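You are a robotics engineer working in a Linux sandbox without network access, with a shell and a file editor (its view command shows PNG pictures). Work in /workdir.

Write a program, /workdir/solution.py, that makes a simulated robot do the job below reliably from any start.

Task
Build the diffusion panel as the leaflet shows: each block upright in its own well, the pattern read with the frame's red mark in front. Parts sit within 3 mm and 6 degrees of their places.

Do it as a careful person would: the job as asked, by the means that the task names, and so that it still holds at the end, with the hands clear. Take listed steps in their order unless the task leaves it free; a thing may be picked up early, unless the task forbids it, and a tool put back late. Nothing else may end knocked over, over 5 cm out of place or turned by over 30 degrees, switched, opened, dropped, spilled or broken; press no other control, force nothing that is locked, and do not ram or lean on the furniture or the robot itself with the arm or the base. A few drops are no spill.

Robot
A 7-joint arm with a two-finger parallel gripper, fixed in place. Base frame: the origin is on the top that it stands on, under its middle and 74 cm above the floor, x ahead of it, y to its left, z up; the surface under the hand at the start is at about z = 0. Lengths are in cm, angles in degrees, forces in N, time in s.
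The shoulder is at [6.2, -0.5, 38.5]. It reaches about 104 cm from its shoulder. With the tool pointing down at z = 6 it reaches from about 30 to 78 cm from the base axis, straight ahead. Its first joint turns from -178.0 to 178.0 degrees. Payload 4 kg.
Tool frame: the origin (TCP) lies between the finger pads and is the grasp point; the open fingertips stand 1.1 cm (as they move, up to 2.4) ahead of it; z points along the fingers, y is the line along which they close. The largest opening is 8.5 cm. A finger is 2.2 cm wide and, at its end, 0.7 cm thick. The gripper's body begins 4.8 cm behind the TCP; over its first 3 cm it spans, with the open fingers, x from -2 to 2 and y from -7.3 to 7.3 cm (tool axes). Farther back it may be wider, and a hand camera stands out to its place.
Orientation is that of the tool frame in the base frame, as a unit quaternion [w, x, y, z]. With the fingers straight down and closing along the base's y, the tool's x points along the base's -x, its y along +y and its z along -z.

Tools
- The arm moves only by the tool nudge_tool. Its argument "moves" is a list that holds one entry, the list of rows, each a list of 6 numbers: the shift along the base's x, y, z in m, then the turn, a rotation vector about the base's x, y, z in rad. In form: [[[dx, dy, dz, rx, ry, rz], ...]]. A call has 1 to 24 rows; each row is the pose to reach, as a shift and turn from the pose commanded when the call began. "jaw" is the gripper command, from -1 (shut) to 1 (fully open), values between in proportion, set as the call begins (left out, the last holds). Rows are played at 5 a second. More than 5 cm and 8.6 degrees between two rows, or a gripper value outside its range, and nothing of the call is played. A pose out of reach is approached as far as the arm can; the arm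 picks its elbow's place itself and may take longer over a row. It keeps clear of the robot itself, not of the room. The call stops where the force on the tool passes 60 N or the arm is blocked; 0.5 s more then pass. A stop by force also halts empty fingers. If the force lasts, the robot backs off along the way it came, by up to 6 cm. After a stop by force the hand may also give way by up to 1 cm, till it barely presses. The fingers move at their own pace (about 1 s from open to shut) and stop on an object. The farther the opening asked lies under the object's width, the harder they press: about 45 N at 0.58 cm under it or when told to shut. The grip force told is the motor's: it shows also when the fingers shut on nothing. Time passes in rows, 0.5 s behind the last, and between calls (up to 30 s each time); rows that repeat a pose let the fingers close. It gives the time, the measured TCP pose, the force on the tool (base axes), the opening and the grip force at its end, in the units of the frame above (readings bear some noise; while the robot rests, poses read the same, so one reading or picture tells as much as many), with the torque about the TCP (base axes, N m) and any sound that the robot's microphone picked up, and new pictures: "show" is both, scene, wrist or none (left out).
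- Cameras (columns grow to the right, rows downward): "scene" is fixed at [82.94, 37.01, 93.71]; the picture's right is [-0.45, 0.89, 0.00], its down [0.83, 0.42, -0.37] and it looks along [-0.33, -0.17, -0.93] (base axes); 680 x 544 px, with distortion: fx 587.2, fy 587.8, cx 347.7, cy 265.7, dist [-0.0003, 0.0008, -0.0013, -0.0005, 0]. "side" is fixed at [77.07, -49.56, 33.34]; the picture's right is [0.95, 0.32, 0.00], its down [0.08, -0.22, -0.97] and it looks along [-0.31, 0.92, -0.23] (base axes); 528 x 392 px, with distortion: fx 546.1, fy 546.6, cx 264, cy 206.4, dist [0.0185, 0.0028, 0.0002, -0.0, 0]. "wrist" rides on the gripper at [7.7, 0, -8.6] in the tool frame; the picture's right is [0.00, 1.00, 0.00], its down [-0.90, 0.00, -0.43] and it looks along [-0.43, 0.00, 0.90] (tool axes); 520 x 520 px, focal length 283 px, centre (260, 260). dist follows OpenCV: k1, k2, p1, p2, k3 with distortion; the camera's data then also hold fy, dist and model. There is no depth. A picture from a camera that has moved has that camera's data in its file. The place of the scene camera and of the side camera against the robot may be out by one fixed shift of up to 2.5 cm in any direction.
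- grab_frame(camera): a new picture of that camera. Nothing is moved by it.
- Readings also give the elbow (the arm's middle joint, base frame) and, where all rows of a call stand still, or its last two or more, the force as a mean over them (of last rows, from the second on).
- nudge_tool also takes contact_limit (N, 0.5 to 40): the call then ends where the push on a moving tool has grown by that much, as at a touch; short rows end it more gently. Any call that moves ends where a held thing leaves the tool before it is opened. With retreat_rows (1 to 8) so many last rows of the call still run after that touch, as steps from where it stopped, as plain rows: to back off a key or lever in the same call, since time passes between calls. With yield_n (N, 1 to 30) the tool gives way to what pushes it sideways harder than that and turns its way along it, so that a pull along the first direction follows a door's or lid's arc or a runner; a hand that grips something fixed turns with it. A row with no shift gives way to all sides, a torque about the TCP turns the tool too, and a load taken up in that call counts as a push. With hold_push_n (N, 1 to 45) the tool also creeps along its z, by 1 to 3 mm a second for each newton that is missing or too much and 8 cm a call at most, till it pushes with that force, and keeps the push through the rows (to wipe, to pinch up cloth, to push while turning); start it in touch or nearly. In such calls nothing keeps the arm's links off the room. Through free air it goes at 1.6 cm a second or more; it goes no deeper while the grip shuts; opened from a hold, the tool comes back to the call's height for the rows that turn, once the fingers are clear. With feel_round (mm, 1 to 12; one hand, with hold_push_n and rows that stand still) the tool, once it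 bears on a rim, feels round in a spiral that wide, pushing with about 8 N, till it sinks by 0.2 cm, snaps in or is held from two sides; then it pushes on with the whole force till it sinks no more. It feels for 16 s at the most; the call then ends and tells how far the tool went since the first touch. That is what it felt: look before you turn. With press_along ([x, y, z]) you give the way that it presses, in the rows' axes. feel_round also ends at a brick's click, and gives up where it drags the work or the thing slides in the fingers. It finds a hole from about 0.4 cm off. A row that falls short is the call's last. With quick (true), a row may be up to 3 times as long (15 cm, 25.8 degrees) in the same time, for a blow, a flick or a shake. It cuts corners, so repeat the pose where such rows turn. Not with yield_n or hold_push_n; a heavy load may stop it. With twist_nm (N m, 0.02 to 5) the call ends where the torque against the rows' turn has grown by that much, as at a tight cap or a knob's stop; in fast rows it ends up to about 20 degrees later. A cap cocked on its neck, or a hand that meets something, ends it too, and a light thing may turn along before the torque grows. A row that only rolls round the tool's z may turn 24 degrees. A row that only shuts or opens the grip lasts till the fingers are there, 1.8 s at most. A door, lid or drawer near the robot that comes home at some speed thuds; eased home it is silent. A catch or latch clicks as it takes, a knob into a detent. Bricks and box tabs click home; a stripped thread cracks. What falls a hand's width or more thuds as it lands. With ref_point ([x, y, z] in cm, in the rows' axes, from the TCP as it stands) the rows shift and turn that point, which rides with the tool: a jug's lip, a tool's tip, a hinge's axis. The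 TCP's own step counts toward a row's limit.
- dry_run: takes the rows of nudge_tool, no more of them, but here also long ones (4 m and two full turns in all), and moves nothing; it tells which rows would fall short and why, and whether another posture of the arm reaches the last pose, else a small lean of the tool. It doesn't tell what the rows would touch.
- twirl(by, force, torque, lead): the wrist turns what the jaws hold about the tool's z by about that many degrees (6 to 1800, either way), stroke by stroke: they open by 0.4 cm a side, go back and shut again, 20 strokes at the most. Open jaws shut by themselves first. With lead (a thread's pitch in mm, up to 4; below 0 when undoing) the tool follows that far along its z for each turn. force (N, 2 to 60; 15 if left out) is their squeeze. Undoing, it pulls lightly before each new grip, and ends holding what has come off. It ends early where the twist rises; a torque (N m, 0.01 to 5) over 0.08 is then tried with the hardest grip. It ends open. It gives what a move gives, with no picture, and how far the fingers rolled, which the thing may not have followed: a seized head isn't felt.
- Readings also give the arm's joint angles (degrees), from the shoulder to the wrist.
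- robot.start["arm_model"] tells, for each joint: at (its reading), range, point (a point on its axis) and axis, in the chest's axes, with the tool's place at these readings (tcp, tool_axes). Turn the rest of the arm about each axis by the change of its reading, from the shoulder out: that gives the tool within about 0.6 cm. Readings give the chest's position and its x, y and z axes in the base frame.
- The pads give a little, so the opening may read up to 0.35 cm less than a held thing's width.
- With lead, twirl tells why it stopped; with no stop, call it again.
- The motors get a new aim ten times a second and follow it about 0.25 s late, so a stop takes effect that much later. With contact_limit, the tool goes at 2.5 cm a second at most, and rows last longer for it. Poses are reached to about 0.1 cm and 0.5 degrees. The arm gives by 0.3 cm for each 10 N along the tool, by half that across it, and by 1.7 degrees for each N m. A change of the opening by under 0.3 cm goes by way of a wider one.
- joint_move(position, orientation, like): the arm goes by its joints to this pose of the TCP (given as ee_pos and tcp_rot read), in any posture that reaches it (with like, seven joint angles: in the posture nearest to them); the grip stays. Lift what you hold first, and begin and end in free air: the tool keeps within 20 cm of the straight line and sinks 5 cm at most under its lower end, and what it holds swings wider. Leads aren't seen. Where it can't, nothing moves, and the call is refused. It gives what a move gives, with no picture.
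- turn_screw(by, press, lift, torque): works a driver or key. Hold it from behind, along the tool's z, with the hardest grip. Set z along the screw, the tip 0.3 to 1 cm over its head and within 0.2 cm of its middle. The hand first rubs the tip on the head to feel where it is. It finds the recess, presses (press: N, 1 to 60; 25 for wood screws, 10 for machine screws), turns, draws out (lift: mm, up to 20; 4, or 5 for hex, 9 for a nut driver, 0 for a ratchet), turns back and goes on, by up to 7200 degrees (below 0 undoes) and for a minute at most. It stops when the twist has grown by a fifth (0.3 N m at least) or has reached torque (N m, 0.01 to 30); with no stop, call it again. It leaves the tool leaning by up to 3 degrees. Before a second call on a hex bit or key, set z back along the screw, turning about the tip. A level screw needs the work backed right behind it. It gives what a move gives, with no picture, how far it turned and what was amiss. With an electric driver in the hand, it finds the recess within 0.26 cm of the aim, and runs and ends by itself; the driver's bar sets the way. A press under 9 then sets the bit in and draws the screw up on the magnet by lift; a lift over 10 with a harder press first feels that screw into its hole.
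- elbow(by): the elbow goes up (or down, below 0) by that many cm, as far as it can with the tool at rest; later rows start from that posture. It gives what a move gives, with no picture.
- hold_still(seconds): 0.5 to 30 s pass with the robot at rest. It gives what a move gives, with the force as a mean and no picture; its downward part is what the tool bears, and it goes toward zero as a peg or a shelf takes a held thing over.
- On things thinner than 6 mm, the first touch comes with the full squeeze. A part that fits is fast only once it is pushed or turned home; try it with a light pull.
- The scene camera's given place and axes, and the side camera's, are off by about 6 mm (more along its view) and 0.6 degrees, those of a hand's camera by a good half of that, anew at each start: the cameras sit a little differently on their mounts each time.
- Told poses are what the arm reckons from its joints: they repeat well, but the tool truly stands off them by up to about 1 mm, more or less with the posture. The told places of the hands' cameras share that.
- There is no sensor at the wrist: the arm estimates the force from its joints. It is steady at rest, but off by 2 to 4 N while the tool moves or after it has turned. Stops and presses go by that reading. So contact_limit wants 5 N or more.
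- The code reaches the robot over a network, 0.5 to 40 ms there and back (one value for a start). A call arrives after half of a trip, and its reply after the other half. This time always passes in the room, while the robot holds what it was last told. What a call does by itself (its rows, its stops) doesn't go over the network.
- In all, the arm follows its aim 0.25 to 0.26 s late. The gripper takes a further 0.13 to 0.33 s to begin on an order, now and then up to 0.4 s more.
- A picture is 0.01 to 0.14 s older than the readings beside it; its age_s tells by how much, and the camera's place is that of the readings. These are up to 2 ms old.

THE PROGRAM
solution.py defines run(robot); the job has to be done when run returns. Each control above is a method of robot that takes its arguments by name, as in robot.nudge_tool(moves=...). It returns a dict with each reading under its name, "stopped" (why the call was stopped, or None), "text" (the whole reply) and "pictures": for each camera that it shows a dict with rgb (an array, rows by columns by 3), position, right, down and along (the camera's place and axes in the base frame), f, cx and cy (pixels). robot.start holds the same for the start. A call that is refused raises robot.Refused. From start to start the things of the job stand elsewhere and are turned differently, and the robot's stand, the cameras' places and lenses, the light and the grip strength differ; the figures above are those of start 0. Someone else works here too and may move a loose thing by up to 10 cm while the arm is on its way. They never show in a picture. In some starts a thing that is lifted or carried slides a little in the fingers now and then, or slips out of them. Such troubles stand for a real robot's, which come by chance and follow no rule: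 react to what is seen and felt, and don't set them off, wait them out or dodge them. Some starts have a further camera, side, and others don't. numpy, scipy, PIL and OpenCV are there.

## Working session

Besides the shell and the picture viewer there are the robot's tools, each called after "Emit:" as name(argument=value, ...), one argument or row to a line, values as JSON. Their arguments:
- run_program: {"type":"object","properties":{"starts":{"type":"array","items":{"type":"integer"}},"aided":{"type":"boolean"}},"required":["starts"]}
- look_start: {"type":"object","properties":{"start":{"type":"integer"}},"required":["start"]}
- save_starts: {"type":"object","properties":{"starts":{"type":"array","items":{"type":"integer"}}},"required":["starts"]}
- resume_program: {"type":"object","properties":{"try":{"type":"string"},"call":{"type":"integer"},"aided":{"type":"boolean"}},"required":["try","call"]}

Start 0 reads:
time_s: 0.0
ee_pos: [53.7, -8.8, 30.67]
tcp_rot: [0.0, 0.0, 1.0, -0.002]
force: [0.0, 0.0, 0.0]
moment: [0.0, 0.0, 0.0]
width: 8.52
gripper_force: 0.1
joint angles: [20.8, 35.4, 51.8, 88.5, -28.7, 70.2, -144.2]
elbow: [29.39, 8.11, 72.51]
chest position: [-0.0, 0.01, 38.47]
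chest axes: [[1.0, 0.0, 0.0], [0.0, 1.0, 0.0], [0.0, 0.0, 1.0]]
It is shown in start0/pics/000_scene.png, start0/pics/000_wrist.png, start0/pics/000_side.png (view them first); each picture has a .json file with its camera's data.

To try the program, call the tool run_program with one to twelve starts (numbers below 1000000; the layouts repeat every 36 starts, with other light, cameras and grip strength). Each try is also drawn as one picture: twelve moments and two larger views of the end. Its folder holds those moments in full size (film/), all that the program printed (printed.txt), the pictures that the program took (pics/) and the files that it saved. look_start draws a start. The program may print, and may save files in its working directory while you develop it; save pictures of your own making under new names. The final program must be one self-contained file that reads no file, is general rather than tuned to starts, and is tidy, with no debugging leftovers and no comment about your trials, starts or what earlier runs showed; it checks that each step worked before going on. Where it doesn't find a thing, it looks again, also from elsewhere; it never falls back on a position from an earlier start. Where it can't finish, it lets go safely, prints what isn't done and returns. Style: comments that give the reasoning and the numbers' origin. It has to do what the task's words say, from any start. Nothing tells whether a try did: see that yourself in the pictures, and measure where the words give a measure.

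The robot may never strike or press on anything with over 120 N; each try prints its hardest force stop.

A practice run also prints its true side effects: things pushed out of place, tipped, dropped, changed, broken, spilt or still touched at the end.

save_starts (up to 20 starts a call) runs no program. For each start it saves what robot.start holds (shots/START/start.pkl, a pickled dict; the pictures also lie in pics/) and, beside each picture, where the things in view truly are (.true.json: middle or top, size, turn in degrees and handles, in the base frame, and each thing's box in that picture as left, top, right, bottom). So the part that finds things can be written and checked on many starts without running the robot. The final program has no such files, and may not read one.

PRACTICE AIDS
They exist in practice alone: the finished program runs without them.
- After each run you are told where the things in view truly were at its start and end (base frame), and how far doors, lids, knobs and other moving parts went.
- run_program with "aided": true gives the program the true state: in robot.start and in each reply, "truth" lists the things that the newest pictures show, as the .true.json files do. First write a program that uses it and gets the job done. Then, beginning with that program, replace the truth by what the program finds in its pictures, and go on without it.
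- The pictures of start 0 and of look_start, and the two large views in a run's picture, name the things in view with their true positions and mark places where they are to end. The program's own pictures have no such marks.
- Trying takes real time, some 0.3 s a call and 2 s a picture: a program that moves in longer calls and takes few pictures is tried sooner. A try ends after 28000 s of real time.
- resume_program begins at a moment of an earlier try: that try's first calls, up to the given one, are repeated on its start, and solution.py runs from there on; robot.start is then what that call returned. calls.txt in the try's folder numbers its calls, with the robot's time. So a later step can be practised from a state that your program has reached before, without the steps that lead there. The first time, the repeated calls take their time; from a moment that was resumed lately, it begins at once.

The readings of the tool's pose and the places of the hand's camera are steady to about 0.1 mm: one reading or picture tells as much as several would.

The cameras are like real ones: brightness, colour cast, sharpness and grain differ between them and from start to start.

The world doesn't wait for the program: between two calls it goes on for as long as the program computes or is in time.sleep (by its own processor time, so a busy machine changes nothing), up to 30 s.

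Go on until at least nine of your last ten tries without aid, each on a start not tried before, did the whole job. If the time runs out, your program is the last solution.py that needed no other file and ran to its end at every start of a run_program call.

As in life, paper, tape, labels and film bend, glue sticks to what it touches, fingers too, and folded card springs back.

```bash
cd /workdir; ls -laR . | head -50; cat start0/pics/*.json; nproc; free -g
```

```text
.:
total 16
drwxr-xr-x  4 agent agent 4096 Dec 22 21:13 .
drwxr-xr-x 22 root  root  4096 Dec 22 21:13 ..
drwxr-xr-x  2 agent agent 4096 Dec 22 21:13 pics
drwxr-xr-x  3 agent agent 4096 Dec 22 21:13 start0

./pics:
total 8
drwxr-xr-x 2 agent agent 4096 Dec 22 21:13 .
drwxr-xr-x 4 agent agent 4096 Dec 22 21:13 ..

./start0:
total 12
drwxr-xr-x 3 agent agent 4096 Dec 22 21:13 .
drwxr-xr-x 4 agent agent 4096 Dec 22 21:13 ..
drwxr-xr-x 2 agent agent 4096 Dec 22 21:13 pics

./start0/pics:
total 1296
drwxr-xr-x 2 agent agent   4096 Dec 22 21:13 .
drwxr-xr-x 3 agent agent   4096 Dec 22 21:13 ..
-rw-r--r-- 1 agent agent    274 Jan  1  1970 000_scene.json
-rw-r--r-- 1 agent agent 565601 Jan  1  1970 000_scene.png
-rw-r--r-- 1 agent agent    270 Jan  1  1970 000_side.json
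-rw-r--r-- 1 agent agent 352286 Jan  1  1970 000_side.png
-rw-r--r-- 1 agent agent    189 Jan  1  1970 000_wrist.json
-rw-r--r-- 1 agent agent 380750 Jan  1  1970 000_wrist.png
{"position": [82.94, 37.01, 93.71], "right": [-0.449, 0.8935, 0.0], "down": [0.8294, 0.4167, -0.3721], "along": [-0.3325, -0.1671, -0.9282], "f": 587.2, "cx": 347.7, "cy": 265.7, "fy": 587.8, "dist": [-0.0003, 0.0008, -0.0013, -0.0005, 0], "model": "radial", "age_s": 0.024}{"position": [77.07, -49.56, 33.34], "right": [0.9469, 0.3215, 0.0], "down": [0.0753, -0.2219, -0.9722], "along": [-0.3125, 0.9206, -0.2344], "f": 546.1, "cx": 264.0, "cy": 206.4, "fy": 546.6, "dist": [0.0185, 0.0028, 0.0002, -0.0, 0], "model": "radial", "age_s": 0.026}{"position": [46.0, -8.75, 39.29], "right": [0.0003, 1.0, -0.004], "down": [0.9033, 0.0014, 0.429], "along": [0.429, -0.0037, -0.9033], "f": 282.9, "cx": 260.0, "cy": 260.0, "age_s": 0.045}2
               total        used        free      shared  buff/cache   available
Mem:               3           0           3           0           0           3
Swap:              0           0           0
```

View /workdir/start0/pics/000_scene.png

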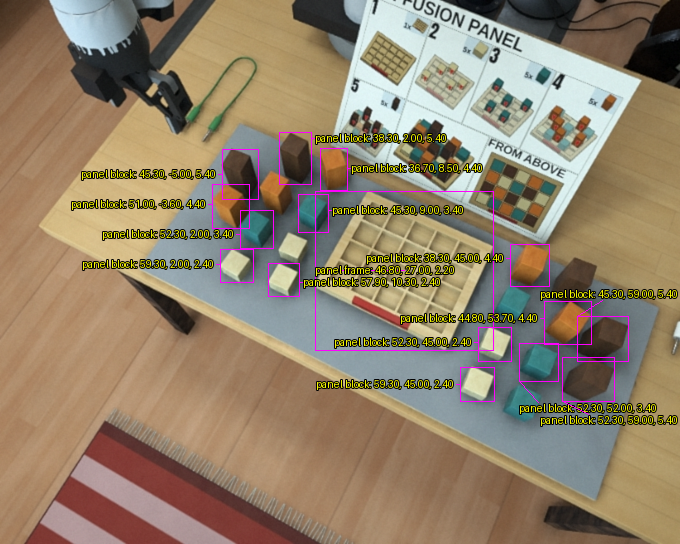

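View /workdir/start0/pics/000_wrist.png

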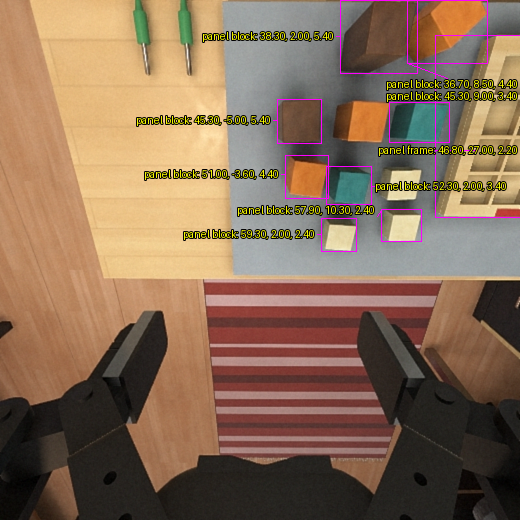

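View /workdir/start0/pics/000_side.png

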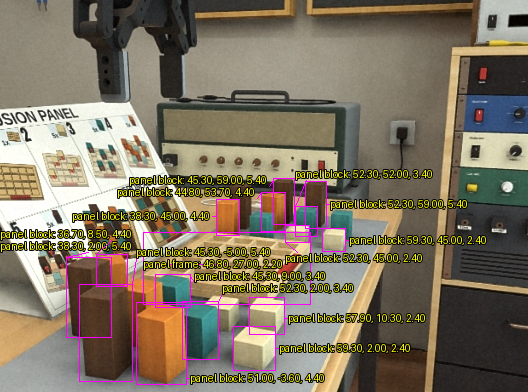

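Emit:
save_starts(
  starts=[0,1,2,3,4,5,6,7,8,9,10,11,12,13,14,15,16,17,18,19],
)

```text
shots/0: start.pkl, pics/000_scene.true.json, pics/000_wrist.true.json, pics/000_side.true.json
shots/1: start.pkl, pics/000_scene.true.json, pics/000_wrist.true.json, pics/000_side.true.json
shots/2: start.pkl, pics/000_scene.true.json, pics/000_wrist.true.json, pics/000_side.true.json
shots/3: start.pkl, pics/000_scene.true.json, pics/000_wrist.true.json, pics/000_side.true.json
shots/4: start.pkl, pics/000_scene.true.json, pics/000_wrist.true.json, pics/000_side.true.json
shots/5: start.pkl, pics/000_scene.true.json, pics/000_wrist.true.json, pics/000_side.true.json
shots/6: start.pkl, pics/000_scene.true.json, pics/000_wrist.true.json, pics/000_side.true.json
shots/7: start.pkl, pics/000_scene.true.json, pics/000_wrist.true.json, pics/000_side.true.json
shots/8: start.pkl, pics/000_scene.true.json, pics/000_wrist.true.json, pics/000_side.true.json
shots/9: start.pkl, pics/000_scene.true.json, pics/000_wrist.true.json, pics/000_side.true.json
shots/10: start.pkl, pics/000_scene.true.json, pics/000_wrist.true.json, pics/000_side.true.json
shots/11: start.pkl, pics/000_scene.true.json, pics/000_wrist.true.json, pics/000_side.true.json
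shots/12: start.pkl, pics/000_scene.true.json, pics/000_wrist.true.json, pics/000_side.true.json
shots/13: start.pkl, pics/000_scene.true.json, pics/000_wrist.true.json, pics/000_side.true.json
shots/14: start.pkl, pics/000_scene.true.json, pics/000_wrist.true.json, pics/000_side.true.json
shots/15: start.pkl, pics/000_scene.true.json, pics/000_wrist.true.json, pics/000_side.true.json
shots/16: start.pkl, pics/000_scene.true.json, pics/000_wrist.true.json, pics/000_side.true.json
shots/17: start.pkl, pics/000_scene.true.json, pics/000_wrist.true.json, pics/000_side.true.json
shots/18: start.pkl, pics/000_scene.true.json, pics/000_wrist.true.json, pics/000_side.true.json
shots/19: start.pkl, pics/000_scene.true.json, pics/000_wrist.true.json, pics/000_side.true.json
```

Emit:
look_start(
  start=1,
)

```text
time_s: 0.0
ee_pos: [23.25, 39.71, 32.52]
tcp_rot: [0.0, -0.001, 1.0, -0.001]
force: [0.0, 0.0, 0.0]
moment: [0.0, 0.0, 0.0]
width: 8.51
gripper_force: 0.1
joint angles: [62.5, 21.5, -5.3, 95.4, 2.2, 63.2, 111.6]
elbow: [13.59, 13.38, 77.59]
chest position: [0.01, 0.03, 38.47]
chest axes: [[1.0, 0.0004, 0.0], [-0.0004, 1.0, 0.0], [0.0, 0.0, 1.0]]
pictures: runs/002_start1/pics/000_scene.png, runs/002_start1/pics/000_wrist.png, runs/002_start1/pics/000_side.png
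```

Emit:
save_starts(
  starts=[20,21,22,23,24,25,26,27,28,29,30,31,32,33,34,35],
)

```text
shots/20: start.pkl, pics/000_scene.true.json, pics/000_wrist.true.json, pics/000_side.true.json
shots/21: start.pkl, pics/000_scene.true.json, pics/000_wrist.true.json, pics/000_side.true.json
shots/22: start.pkl, pics/000_scene.true.json, pics/000_wrist.true.json, pics/000_side.true.json
shots/23: start.pkl, pics/000_scene.true.json, pics/000_wrist.true.json, pics/000_side.true.json
shots/24: start.pkl, pics/000_scene.true.json, pics/000_wrist.true.json, pics/000_side.true.json
shots/25: start.pkl, pics/000_scene.true.json, pics/000_wrist.true.json, pics/000_side.true.json
shots/26: start.pkl, pics/000_scene.true.json, pics/000_wrist.true.json, pics/000_side.true.json
shots/27: start.pkl, pics/000_scene.true.json, pics/000_wrist.true.json, pics/000_side.true.json
shots/28: start.pkl, pics/000_scene.true.json, pics/000_wrist.true.json, pics/000_side.true.json
shots/29: start.pkl, pics/000_scene.true.json, pics/000_wrist.true.json, pics/000_side.true.json
shots/30: start.pkl, pics/000_scene.true.json, pics/000_wrist.true.json, pics/000_side.true.json
shots/31: start.pkl, pics/000_scene.true.json, pics/000_wrist.true.json, pics/000_side.true.json
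shots/32: start.pkl, pics/000_scene.true.json, pics/000_wrist.true.json, pics/000_side.true.json
shots/33: start.pkl, pics/000_scene.true.json, pics/000_wrist.true.json, pics/000_side.true.json
shots/34: start.pkl, pics/000_scene.true.json, pics/000_wrist.true.json, pics/000_side.true.json
shots/35: start.pkl, pics/000_scene.true.json, pics/000_wrist.true.json, pics/000_side.true.json
```

```bash
cd /workdir; ls shots/0/pics; cat shots/0/pics/000_scene.true.json; echo; python3 -c "
import pickle
d=pickle.load(open('shots/0/start.pkl','rb'))
for k,v in d.items():
    if k!='pictures': print(k,repr(v))
for k,v in d['pictures'].items():
    print(k,{a:(b if a!='rgb' else b.shape) for a,b in v.items()})
"; python3 -c "import cv2,scipy,numpy,sys;print(cv2.__version__,scipy.__version__,numpy.__version__,sys.version)"; pip list 2>/dev/null
```

```text
000_scene.json
000_scene.png
000_scene.true.json
000_side.json
000_side.png
000_side.true.json
000_wrist.json
000_wrist.png
000_wrist.true.json
{"time_s": 0.0, "things": [{"name": "panel frame", "centre": [46.8, 27.0, 2.2], "size": [23.3, 19.2, 2.5], "yaw": 90.0, "tilt": 0, "foot_top_z": [0.9, 3.4], "box": [315, 191, 493, 350]}, {"name": "panel block", "centre": [52.3, 2.0, 3.4], "size": [3.6, 3.6, 5.0], "yaw": 86.0, "tilt": 0, "foot_top_z": [0.9, 5.9], "box": [240, 210, 273, 248]}, {"name": "panel block", "centre": [45.3, -5.0, 5.4], "size": [3.6, 3.6, 9.0], "yaw": 93.0, "tilt": 0, "foot_top_z": [0.9, 9.9], "box": [222, 149, 258, 199]}, {"name": "panel block", "centre": [52.3, 45.0, 2.4], "size": [3.6, 3.6, 3.0], "yaw": 91.0, "tilt": 0, "foot_top_z": [0.9, 3.9], "box": [478, 327, 511, 361]}, {"name": "panel block", "centre": [44.8, 53.7, 4.4], "size": [3.6, 3.6, 7.0], "yaw": 169.0, "tilt": 0, "foot_top_z": [0.9, 7.9], "box": [544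, 301, 591, 344]}, {"name": "panel block", "centre": [45.3, 9.0, 3.4], "size": [3.6, 3.6, 5.0], "yaw": 87.0, "tilt": 0, "foot_top_z": [0.9, 5.9], "box": [298, 194, 328, 232]}, {"name": "panel block", "centre": [38.3, 45.0, 4.4], "size": [3.6, 3.6, 7.0], "yaw": 94.0, "tilt": 0, "foot_top_z": [0.9, 7.9], "box": [510, 244, 549, 286]}, {"name": "panel block", "centre": [59.3, 45.0, 2.4], "size": [3.6, 3.6, 3.0], "yaw": 92.0, "tilt": 0, "foot_top_z": [0.9, 3.9], "box": [460, 367, 494, 401]}, {"name": "panel block", "centre": [52.3, 52.0, 3.4], "size": [3.6, 3.6, 5.0], "yaw": 90.0, "tilt": 0, "foot_top_z": [0.9, 5.9], "box": [519, 343, 558, 381]}, {"name": "panel block", "centre": [38.3, 2.0, 5.4], "size": [3.6, 3.6, 9.0], "yaw": 88.0, "tilt": 0, "foot_top_z": [0.9, 9.9], "box": [279, 132, 311, 184]}, {"name": "panel block", "centre": [59.3, 2.0, 2.4], "size": [3.6, 3.6, 3.0], "yaw": 86.0, "tilt": 0, "foot_top_z": [0.9, 3.9], "box": [220, 249, 253, 282]}, {"name": "panel block", "centre": [45.3, 59.0, 5.4], "size": [3.6, 3.6, 9.0], "yaw": 93.0, "tilt": 0, "foot_top_z": [0.9, 9.9], "box": [577, 316, 628, 361]}, {"name": "panel block", "centre": [51.0, -3.6, 4.4], "size": [3.6, 3.6, 7.0], "yaw": 84.0, "tilt": 0, "foot_top_z": [0.9, 7.9], "box": [212, 184, 249, 228]}, {"name": "panel block", "centre": [52.3, 59.0, 5.4], "size": [3.6, 3.6, 9.0], "yaw": 89.0, "tilt": 0, "foot_top_z": [0.9, 9.9], "box": [562, 357, 614, 401]}, {"name": "panel block", "centre": [57.9, 10.3, 2.4], "size": [3.6, 3.6, 3.0], "yaw": 1.0, "tilt": 0, "foot_top_z": [0.9, 3.9], "box": [268, 263, 299, 296]}, {"name": "panel block", "centre": [36.7, 8.5, 4.4], "size": [3.6, 3.6, 7.0], "yaw": -45.0, "tilt": 0, "foot_top_z": [0.9, 7.9], "box": [320, 148, 347, 190]}]}
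stopped None
text 'time_s: 0.0\nee_pos: [53.7, -8.8, 30.67]\ntcp_rot: [0.0, 0.0, 1.0, -0.002]\nforce: [0.0, 0.0, 0.0]\nmoment: [0.0, 0.0, 0.0]\nwidth: 8.52\ngripper_force: 0.1\njoint angles: [20.8, 35.4, 51.8, 88.5, -28.7, 70.2, -144.2]\nelbow: [29.39, 8.11, 72.51]\nchest position: [-0.0, 0.01, 38.47]\nchest axes: [[1.0, 0.0, 0.0], [0.0, 1.0, 0.0], [0.0, 0.0, 1.0]]'
time_s 0.0
ee_pos [53.7, -8.8, 30.67]
tcp_rot [0.0, 0.0, 1.0, -0.002]
force [0.0, 0.0, 0.0]
moment [0.0, 0.0, 0.0]
width 8.52
gripper_force 0.1
joint angles [20.8, 35.4, 51.8, 88.5, -28.7, 70.2, -144.2]
elbow [29.39, 8.11, 72.51]
chest position [-0.0, 0.01, 38.47]
chest axes [[1.0, 0.0, 0.0], [0.0, 1.0, 0.0], [0.0, 0.0, 1.0]]
arm_model {'at': [20.78, 35.4, 51.81, 88.52, -28.73, 70.23, -144.25], 'range': [[-175.0, 175.0], [-126.0, 126.0], [-175.0, 175.0], [2.0, 145.0], [-175.0, 175.0], [-117.0, 117.0], [-175.0, 175.0]], 'point': [[6.0, 0.0, -12.83], [6.19, -0.5, 0.0], [17.81, 3.23, 17.15], [29.45, 8.06, 34.01], [45.61, -2.9, 26.7], [53.71, -8.71, 23.13], [53.71, -8.75, 6.38]], 'axis': [[0.0, 0.0, 1.0], [-0.3548, 0.9349, 0.0], [-0.5415, -0.2055, -0.8152], [0.3796, 0.8054, -0.4552], [-0.7639, 0.5504, 0.337], [0.5838, 0.8119, -0.003], [0.0006, 0.0032, 1.0]], 'slides': [False, False, False, False, False, False, False], 'tcp': [53.7, -8.8, -7.82], 'tool_axes': [[-1.0, -0.0007, 0.0006], [-0.0007, 1.0, -0.0032], [-0.0006, -0.0032, -1.0]]}
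scene {'position': array([82.94, 37.01, 93.71]), 'right': array([-0.449 ,  0.8935,  0.    ]), 'down': array([ 0.8294,  0.4167, -0.3721]), 'along': array([-0.3325, -0.1671, -0.9282]), 'f': 587.2, 'cx': 347.7, 'cy': 265.7, 'fy': 587.8, 'dist': array([-0.0003,  0.0008, -0.0013, -0.0005,  0.    ]), 'model': 'radial', 'age_s': 0.024, 'rgb': (544, 680, 3)}
wrist {'position': array([46.  , -8.75, 39.29]), 'right': array([ 3.e-04,  1.e+00, -4.e-03]), 'down': array([0.9033, 0.0014, 0.429 ]), 'along': array([ 0.429 , -0.0037, -0.9033]), 'f': 282.9, 'cx': 260.0, 'cy': 260.0, 'age_s': 0.045, 'rgb': (520, 520, 3)}
side {'position': array([ 77.07, -49.56,  33.34]), 'right': array([0.9469, 0.3215, 0.    ]), 'down': array([ 0.0753, -0.2219, -0.9722]), 'along': array([-0.3125,  0.9206, -0.2344]), 'f': 546.1, 'cx': 264.0, 'cy': 206.4, 'fy': 546.6, 'dist': array([ 0.0185,  0.0028,  0.0002, -0.    ,  0.    ]), 'model': 'radial', 'age_s': 0.026, 'rgb': (392, 528, 3)}
4.12.0 1.16.1 2.3.5 3.13.15 (main, Aug  5 2026, 12:25:43) [GCC 15.3.0]
```

View /workdir/runs/002_start1/pics/000_scene.png

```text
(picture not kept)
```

```bash
cd /workdir; mkdir -p dev; cat > dev/sheet.py <<'E'
import pickle,cv2,numpy as np,json
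for g in range(6):
    ims=[]
    for s in range(g*6,g*6+6):
        d=pickle.load(open(f'shots/{s}/start.pkl','rb'))
        im=d['pictures']['scene']['rgb'][:,:,::-1].copy()
        print(s,im.shape,list(d['pictures']),d['ee_pos'],d['tcp_rot'],d['pictures']['scene']['position'],d['pictures']['scene']['f'],d['pictures']['wrist']['f'],d['pictures']['wrist']['rgb'].shape,d['chest position'])
        im=cv2.resize(im,(680,544))
        cv2.putText(im,str(s),(10,30),0,1,(0,255,255),2)
        ims.append(im)
    cv2.imwrite(f'dev/sheet{g}.png',np.vstack([np.hstack(ims[:3]),np.hstack(ims[3:])]))
for s in range(36):
    th={}
    for c in ['scene','wrist','side']:
        try: t=json.load(open(f'shots/{s}/pics/000_{c}.true.json'))
        except: continue
        for x in t['things']: th[tuple(x['centre'])]=x
    print(s,len(th),set(x['name'] for x in th.values()),[(x['centre'],x['size'],x['yaw'],x['foot_top_z']) for x in th.values() if 'frame' in x['name']],sorted(set(tuple(x['size']) for x in th.values() if 'block' in x['name'])))
E
python3 dev/sheet.py
```

```text
0 (544, 680, 3) ['scene', 'wrist', 'side'] [53.7, -8.8, 30.67] [0.0, 0.0, 1.0, -0.002] [82.94 37.01 93.71] 587.2 282.9 (520, 520, 3) [-0.0, 0.01, 38.47]
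1 (544, 680, 3) ['scene', 'wrist', 'side'] [23.25, 39.71, 32.52] [0.0, -0.001, 1.0, -0.001] [70.94 21.96 97.32] 535.0 282.9 (520, 520, 3) [0.01, 0.03, 38.47]
2 (544, 680, 3) ['scene', 'wrist', 'side'] [45.95, -2.61, 35.44] [0.001, 0.0, 1.0, 0.0] [80.62 34.54 96.23] 609.6 282.9 (520, 520, 3) [0.01, 0.03, 38.49]
3 (544, 680, 3) ['scene', 'wrist', 'side'] [45.1, 9.01, 36.2] [0.0, 0.0, 1.0, 0.0] [74.45 33.73 99.04] 611.8 282.9 (520, 520, 3) [-0.01, -0.01, 38.49]
4 (544, 680, 3) ['scene', 'wrist', 'side'] [18.66, 45.19, 32.02] [0.0, 0.0, 1.0, 0.0] [ 62.96  23.26 104.69] 588.1 282.9 (520, 520, 3) [0.01, -0.01, 38.49]
5 (544, 680, 3) ['scene', 'wrist', 'side'] [52.1, -9.15, 26.59] [0.001, 0.0, 1.0, 0.0] [ 45.17  32.1  100.14] 554.3 282.9 (520, 520, 3) [-0.0, 0.01, 38.48]
6 (544, 680, 3) ['scene', 'wrist', 'side'] [54.83, -6.14, 26.69] [0.0, 0.0, 1.0, 0.0] [84.74 25.38 94.67] 653.6 282.9 (520, 520, 3) [-0.01, -0.0, 38.47]
7 (544, 680, 3) ['scene', 'wrist', 'side'] [10.95, 46.77, 27.73] [0.0, 0.0, 1.0, 0.0] [ 46.95   4.61 106.28] 624.4 282.9 (520, 520, 3) [-0.0, -0.0, 38.46]
8 (544, 680, 3) ['scene', 'wrist', 'side'] [17.15, 42.59, 33.01] [0.0, -0.001, 1.0, -0.001] [ 79.61  26.33 100.78] 639.0 282.9 (520, 520, 3) [0.0, -0.01, 38.48]
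9 (544, 680, 3) ['scene', 'wrist', 'side'] [35.56, 41.1, 32.89] [0.0, -0.001, 1.0, 0.0] [73.73 39.38 98.12] 598.1 282.9 (520, 520, 3) [-0.01, 0.0, 38.47]
10 (544, 680, 3) ['scene', 'wrist', 'side'] [54.03, 6.06, 30.38] [0.001, 0.0, 1.0, 0.001] [ 49.81  38.76 100.55] 492.7 282.9 (520, 520, 3) [0.01, 0.02, 38.48]
11 (544, 680, 3) ['scene', 'wrist', 'side'] [50.74, -4.12, 27.7] [0.0, -0.001, 1.0, 0.0] [ 54.89  39.79 100.5 ] 557.2 282.9 (520, 520, 3) [-0.02, -0.01, 38.5]
12 (544, 680, 3) ['scene', 'wrist', 'side'] [13.34, 44.01, 32.18] [0.0, 0.0, 1.0, 0.0] [ 73.8   31.18 101.69] 610.9 282.9 (520, 520, 3) [0.01, -0.01, 38.47]
13 (544, 680, 3) ['scene', 'wrist', 'side'] [24.37, 38.45, 33.71] [0.0, 0.001, 1.0, 0.001] [74.98 41.2  98.59] 587.1 282.9 (520, 520, 3) [-0.0, -0.0, 38.47]
14 (544, 680, 3) ['scene', 'wrist', 'side'] [14.42, 50.32, 26.41] [0.0, -0.001, 1.0, 0.0] [ 57.58  20.9  106.63] 412.4 282.9 (520, 520, 3) [-0.0, -0.0, 38.48]
15 (544, 680, 3) ['scene', 'wrist', 'side'] [22.9, 35.9, 34.59] [0.0, 0.0, 1.0, -0.001] [ 67.18  34.73 100.08] 638.3 282.9 (520, 520, 3) [0.01, -0.01, 38.47]
16 (544, 680, 3) ['scene', 'wrist', 'side'] [12.54, 47.8, 29.09] [0.0, -0.001, 1.0, 0.0] [ 53.3   25.58 106.17] 479.8 282.9 (520, 520, 3) [0.0, 0.01, 38.46]
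17 (544, 680, 3) ['scene', 'wrist', 'side'] [48.67, 8.99, 36.21] [0.0, -0.001, 1.0, 0.001] [82.02 13.98 96.62] 635.2 282.9 (520, 520, 3) [0.0, -0.01, 38.48]
18 (544, 680, 3) ['scene', 'wrist', 'side'] [20.79, 42.34, 32.1] [0.0, -0.001, 1.0, 0.0] [80.58 22.65 97.48] 529.3 282.9 (520, 520, 3) [-0.0, 0.01, 38.48]
19 (544, 680, 3) ['scene', 'wrist', 'side'] [28.17, 44.54, 31.69] [0.0, 0.0, 1.0, 0.0] [ 60.39  29.   100.26] 524.9 282.9 (520, 520, 3) [-0.01, 0.0, 38.46]
20 (544, 680, 3) ['scene', 'wrist', 'side'] [10.16, 44.85, 30.65] [0.0, 0.0, 1.0, 0.0] [ 53.29  -0.79 139.35] 743.2 282.9 (520, 520, 3) [0.01, -0.0, 38.48]
21 (544, 680, 3) ['scene', 'wrist', 'side'] [46.18, 3.19, 33.57] [0.0, 0.0, 1.0, 0.0] [ 61.51  37.83 100.98] 542.1 282.9 (520, 520, 3) [0.01, -0.0, 38.47]
22 (544, 680, 3) ['scene', 'wrist', 'side'] [12.05, 35.58, 25.74] [0.001, -0.002, 1.0, 0.0] [ 72.49  11.61 103.67] 474.3 282.9 (520, 520, 3) [0.0, 0.0, 38.49]
23 (544, 680, 3) ['scene', 'wrist', 'side'] [50.76, -7.26, 30.94] [0.0, -0.001, 1.0, 0.0] [80.4  40.09 95.81] 615.4 282.9 (520, 520, 3) [0.01, 0.0, 38.47]
24 (544, 680, 3) ['scene', 'wrist', 'side'] [43.81, 32.66, 30.19] [0.0, 0.0, 1.0, -0.001] [78.53 37.19 98.04] 610.6 282.9 (520, 520, 3) [0.02, 0.01, 38.48]
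25 (544, 680, 3) ['scene', 'wrist', 'side'] [34.81, 30.81, 26.33] [0.0, -0.002, 1.0, -0.001] [78.19 18.58 96.87] 640.9 282.9 (520, 520, 3) [-0.01, -0.0, 38.47]
26 (544, 680, 3) ['scene', 'wrist', 'side'] [50.74, 11.18, 29.69] [0.0, 0.0, 1.0, -0.001] [86.97 35.16 96.56] 601.8 282.9 (520, 520, 3) [-0.0, -0.02, 38.5]
27 (544, 680, 3) ['scene', 'wrist', 'side'] [54.23, 3.81, 34.82] [0.001, 0.0, 1.0, 0.0] [78.74 32.82 97.94] 604.8 282.9 (520, 520, 3) [-0.01, 0.02, 38.49]
28 (544, 680, 3) ['scene', 'wrist', 'side'] [30.73, 29.36, 31.6] [0.0, -0.001, 1.0, 0.0] [70.29 36.15 99.26] 571.4 282.9 (520, 520, 3) [-0.02, -0.0, 38.47]
29 (544, 680, 3) ['scene', 'wrist', 'side'] [12.19, 41.97, 31.64] [0.0, 0.0, 1.0, 0.0] [ 73.74  15.11 101.3 ] 449.1 282.9 (520, 520, 3) [-0.0, 0.0, 38.5]
30 (544, 680, 3) ['scene', 'wrist', 'side'] [50.93, -9.1, 35.79] [0.001, -0.001, 1.0, -0.002] [ 59.32  33.47 100.08] 543.2 282.9 (520, 520, 3) [0.0, -0.02, 38.49]
31 (544, 680, 3) ['scene', 'wrist', 'side'] [53.57, 9.44, 36.21] [0.001, 0.0, 1.0, 0.0] [79.88 30.12 97.73] 658.0 282.9 (520, 520, 3) [-0.01, -0.0, 38.48]
32 (544, 680, 3) ['scene', 'wrist', 'side'] [53.91, 7.06, 30.27] [0.001, 0.0, 1.0, 0.001] [73.14 26.54 99.9 ] 630.3 282.9 (520, 520, 3) [0.0, -0.01, 38.46]
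33 (544, 680, 3) ['scene', 'wrist', 'side'] [25.65, 38.15, 33.49] [0.0, -0.001, 1.0, 0.001] [ 53.5    2.66 102.22] 548.2 282.9 (520, 520, 3) [0.02, 0.0, 38.48]
34 (544, 680, 3) ['scene', 'wrist', 'side'] [48.75, 6.94, 32.05] [0.0, -0.001, 1.0, 0.0] [76.34 29.63 98.87] 613.0 282.9 (520, 520, 3) [-0.02, 0.0, 38.48]
35 (544, 680, 3) ['scene', 'wrist', 'side'] [10.95, 44.77, 30.76] [0.0, 0.0, 1.0, 0.001] [ 57.5  40.  105.7] 544.8 282.9 (520, 520, 3) [-0.01, 0.02, 38.46]
0 16 {'panel block', 'panel frame'} [([46.8, 27.0, 2.2], [23.3, 19.2, 2.5], 90.0, [0.9, 3.4])] [(3.6, 3.6, 3.0), (3.6, 3.6, 5.0), (3.6, 3.6, 7.0), (3.6, 3.6, 9.0)]
1 16 {'panel block', 'panel frame'} [([41.8, 37.0, 2.2], [23.3, 19.2, 2.5], 90.0, [0.9, 3.4])] [(3.6, 3.6, 3.0), (3.6, 3.6, 5.0), (3.6, 3.6, 7.0), (3.6, 3.6, 9.0)]
2 16 {'panel block', 'panel frame'} [([46.8, 27.0, 2.2], [23.3, 19.2, 2.5], 90.0, [0.9, 3.4])] [(3.6, 3.6, 3.0), (3.6, 3.6, 5.0), (3.6, 3.6, 7.0), (3.6, 3.6, 9.0)]
3 16 {'panel block', 'panel frame'} [([46.8, 27.0, 2.2], [23.3, 19.2, 2.5], 90.0, [0.9, 3.4])] [(3.6, 3.6, 3.0), (3.6, 3.6, 5.0), (3.6, 3.6, 7.0), (3.6, 3.6, 9.0)]
4 16 {'panel block', 'panel frame'} [([46.4, 25.8, 2.2], [23.3, 19.2, 2.5], 2.0, [0.9, 3.4])] [(3.6, 3.6, 3.0), (3.6, 3.6, 5.0), (3.6, 3.6, 7.0), (3.6, 3.6, 9.0)]
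5 16 {'panel block', 'panel frame'} [([47.2, 27.3, 2.2], [23.3, 19.2, 2.5], 90.0, [0.9, 3.4])] [(3.6, 3.6, 3.0), (3.6, 3.6, 5.0), (3.6, 3.6, 7.0), (3.6, 3.6, 9.0)]
6 16 {'panel block', 'panel frame'} [([46.8, 27.0, 2.2], [23.3, 19.2, 2.5], 90.0, [0.9, 3.4])] [(3.6, 3.6, 3.0), (3.6, 3.6, 5.0), (3.6, 3.6, 7.0), (3.6, 3.6, 9.0)]
7 16 {'panel block', 'panel frame'} [([47.9, 31.4, 2.2], [23.3, 19.2, 2.5], 90.0, [0.9, 3.4])] [(3.6, 3.6, 3.0), (3.6, 3.6, 5.0), (3.6, 3.6, 7.0), (3.6, 3.6, 9.0)]
8 16 {'panel block', 'panel frame'} [([47.3, 28.7, 2.2], [23.3, 19.2, 2.5], 90.0, [0.9, 3.4])] [(3.6, 3.6, 3.0), (3.6, 3.6, 5.0), (3.6, 3.6, 7.0), (3.6, 3.6, 9.0)]
9 16 {'panel block', 'panel frame'} [([46.8, 27.0, 2.2], [23.3, 19.2, 2.5], 90.0, [0.9, 3.4])] [(3.6, 3.6, 3.0), (3.6, 3.6, 5.0), (3.6, 3.6, 7.0), (3.6, 3.6, 9.0)]
10 16 {'panel block', 'panel frame'} [([46.8, 27.0, 2.2], [23.3, 19.2, 2.5], 90.0, [0.9, 3.4])] [(3.6, 3.6, 3.0), (3.6, 3.6, 5.0), (3.6, 3.6, 7.0), (3.6, 3.6, 9.0)]
11 16 {'panel block', 'panel frame'} [([46.8, 27.0, 2.2], [23.3, 19.2, 2.5], 90.0, [0.9, 3.4])] [(3.6, 3.6, 3.0), (3.6, 3.6, 5.0), (3.6, 3.6, 7.0), (3.6, 3.6, 9.0)]
12 16 {'panel block', 'panel frame'} [([46.8, 27.0, 2.2], [23.3, 19.2, 2.5], 90.0, [0.9, 3.4])] [(3.6, 3.6, 3.0), (3.6, 3.6, 5.0), (3.6, 3.6, 7.0), (3.6, 3.6, 9.0)]
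13 16 {'panel block', 'panel frame'} [([46.8, 27.0, 2.2], [23.3, 19.2, 2.5], 90.0, [0.9, 3.4])] [(3.6, 3.6, 3.0), (3.6, 3.6, 5.0), (3.6, 3.6, 7.0), (3.6, 3.6, 9.0)]
14 16 {'panel block', 'panel frame'} [([46.8, 27.0, 2.2], [23.3, 19.2, 2.5], 90.0, [0.9, 3.4])] [(3.6, 3.6, 3.0), (3.6, 3.6, 5.0), (3.6, 3.6, 7.0), (3.6, 3.6, 9.0)]
15 16 {'panel block', 'panel frame'} [([36.8, 37.0, 2.2], [23.3, 19.2, 2.5], 90.0, [0.9, 3.4])] [(3.6, 3.6, 3.0), (3.6, 3.6, 5.0), (3.6, 3.6, 7.0), (3.6, 3.6, 9.0)]
16 16 {'panel block', 'panel frame'} [([47.0, 32.0, 2.2], [23.3, 19.2, 2.5], 90.0, [0.9, 3.4])] [(3.6, 3.6, 3.0), (3.6, 3.6, 5.0), (3.6, 3.6, 7.0), (3.6, 3.6, 9.0)]
17 16 {'panel block', 'panel frame'} [([46.8, 27.0, 2.2], [23.3, 19.2, 2.5], 90.0, [0.9, 3.4])] [(3.6, 3.6, 3.0), (3.6, 3.6, 5.0), (3.6, 3.6, 7.0), (3.6, 3.6, 9.0)]
18 16 {'panel block', 'panel frame'} [([46.8, 32.0, 2.2], [23.3, 19.2, 2.5], 90.0, [0.9, 3.4])] [(3.6, 3.6, 3.0), (3.6, 3.6, 5.0), (3.6, 3.6, 7.0), (3.6, 3.6, 9.0)]
19 16 {'panel block', 'panel frame'} [([41.8, 37.0, 2.2], [23.3, 19.2, 2.5], 90.0, [0.9, 3.4])] [(3.6, 3.6, 3.0), (3.6, 3.6, 5.0), (3.6, 3.6, 7.0), (3.6, 3.6, 9.0)]
20 16 {'panel block', 'panel frame'} [([46.8, 27.0, 2.2], [23.3, 19.2, 2.5], 90.0, [0.9, 3.4])] [(3.6, 3.6, 3.0), (3.6, 3.6, 5.0), (3.6, 3.6, 7.0), (3.6, 3.6, 9.0)]
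21 16 {'panel block', 'panel frame'} [([47.2, 29.9, 2.2], [23.3, 19.2, 2.5], 179.0, [0.9, 3.4])] [(3.6, 3.6, 3.0), (3.6, 3.6, 5.0), (3.6, 3.6, 7.0), (3.6, 3.6, 9.0)]
22 16 {'panel block', 'panel frame'} [([46.8, 27.0, 2.2], [23.3, 19.2, 2.5], 90.0, [0.9, 3.4])] [(3.6, 3.6, 3.0), (3.6, 3.6, 5.0), (3.6, 3.6, 7.0), (3.6, 3.6, 9.0)]
23 16 {'panel block', 'panel frame'} [([46.8, 27.0, 2.2], [23.3, 19.2, 2.5], 90.0, [0.9, 3.4])] [(3.6, 3.6, 3.0), (3.6, 3.6, 5.0), (3.6, 3.6, 7.0), (3.6, 3.6, 9.0)]
24 16 {'panel block', 'panel frame'} [([47.8, 27.8, 2.2], [23.3, 19.2, 2.5], 90.0, [0.9, 3.4])] [(3.6, 3.6, 3.0), (3.6, 3.6, 5.0), (3.6, 3.6, 7.0), (3.6, 3.6, 9.0)]
25 16 {'panel block', 'panel frame'} [([47.7, 22.5, 2.2], [23.3, 19.2, 2.5], 89.0, [0.9, 3.4])] [(3.6, 3.6, 3.0), (3.6, 3.6, 5.0), (3.6, 3.6, 7.0), (3.6, 3.6, 9.0)]
26 16 {'panel block', 'panel frame'} [([47.4, 28.4, 2.2], [23.3, 19.2, 2.5], 91.0, [0.9, 3.4])] [(3.6, 3.6, 3.0), (3.6, 3.6, 5.0), (3.6, 3.6, 7.0), (3.6, 3.6, 9.0)]
27 16 {'panel block', 'panel frame'} [([46.8, 27.0, 2.2], [23.3, 19.2, 2.5], 90.0, [0.9, 3.4])] [(3.6, 3.6, 3.0), (3.6, 3.6, 5.0), (3.6, 3.6, 7.0), (3.6, 3.6, 9.0)]
28 16 {'panel block', 'panel frame'} [([47.4, 25.6, 2.2], [23.3, 19.2, 2.5], 90.0, [0.9, 3.4])] [(3.6, 3.6, 3.0), (3.6, 3.6, 5.0), (3.6, 3.6, 7.0), (3.6, 3.6, 9.0)]
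29 16 {'panel block', 'panel frame'} [([47.2, 27.1, 2.2], [23.3, 19.2, 2.5], 89.0, [0.9, 3.4])] [(3.6, 3.6, 3.0), (3.6, 3.6, 5.0), (3.6, 3.6, 7.0), (3.6, 3.6, 9.0)]
30 16 {'panel block', 'panel frame'} [([46.8, 22.0, 2.2], [23.3, 19.2, 2.5], 90.0, [0.9, 3.4])] [(3.6, 3.6, 3.0), (3.6, 3.6, 5.0), (3.6, 3.6, 7.0), (3.6, 3.6, 9.0)]
31 16 {'panel block', 'panel frame'} [([48.0, 31.7, 2.2], [23.3, 19.2, 2.5], 90.0, [0.9, 3.4])] [(3.6, 3.6, 3.0), (3.6, 3.6, 5.0), (3.6, 3.6, 7.0), (3.6, 3.6, 9.0)]
32 16 {'panel block', 'panel frame'} [([47.7, 27.1, 2.2], [23.3, 19.2, 2.5], 91.0, [0.9, 3.4])] [(3.6, 3.6, 3.0), (3.6, 3.6, 5.0), (3.6, 3.6, 7.0), (3.6, 3.6, 9.0)]
33 16 {'panel block', 'panel frame'} [([48.0, 21.7, 2.2], [23.3, 19.2, 2.5], 90.0, [0.9, 3.4])] [(3.6, 3.6, 3.0), (3.6, 3.6, 5.0), (3.6, 3.6, 7.0), (3.6, 3.6, 9.0)]
34 16 {'panel block', 'panel frame'} [([46.8, 27.0, 2.2], [23.3, 19.2, 2.5], 90.0, [0.9, 3.4])] [(3.6, 3.6, 3.0), (3.6, 3.6, 5.0), (3.6, 3.6, 7.0), (3.6, 3.6, 9.0)]
35 16 {'panel block', 'panel frame'} [([48.7, 26.2, 2.2], [23.3, 19.2, 2.5], 103.0, [0.9, 3.4])] [(3.6, 3.6, 3.0), (3.6, 3.6, 5.0), (3.6, 3.6, 7.0), (3.6, 3.6, 9.0)]
```

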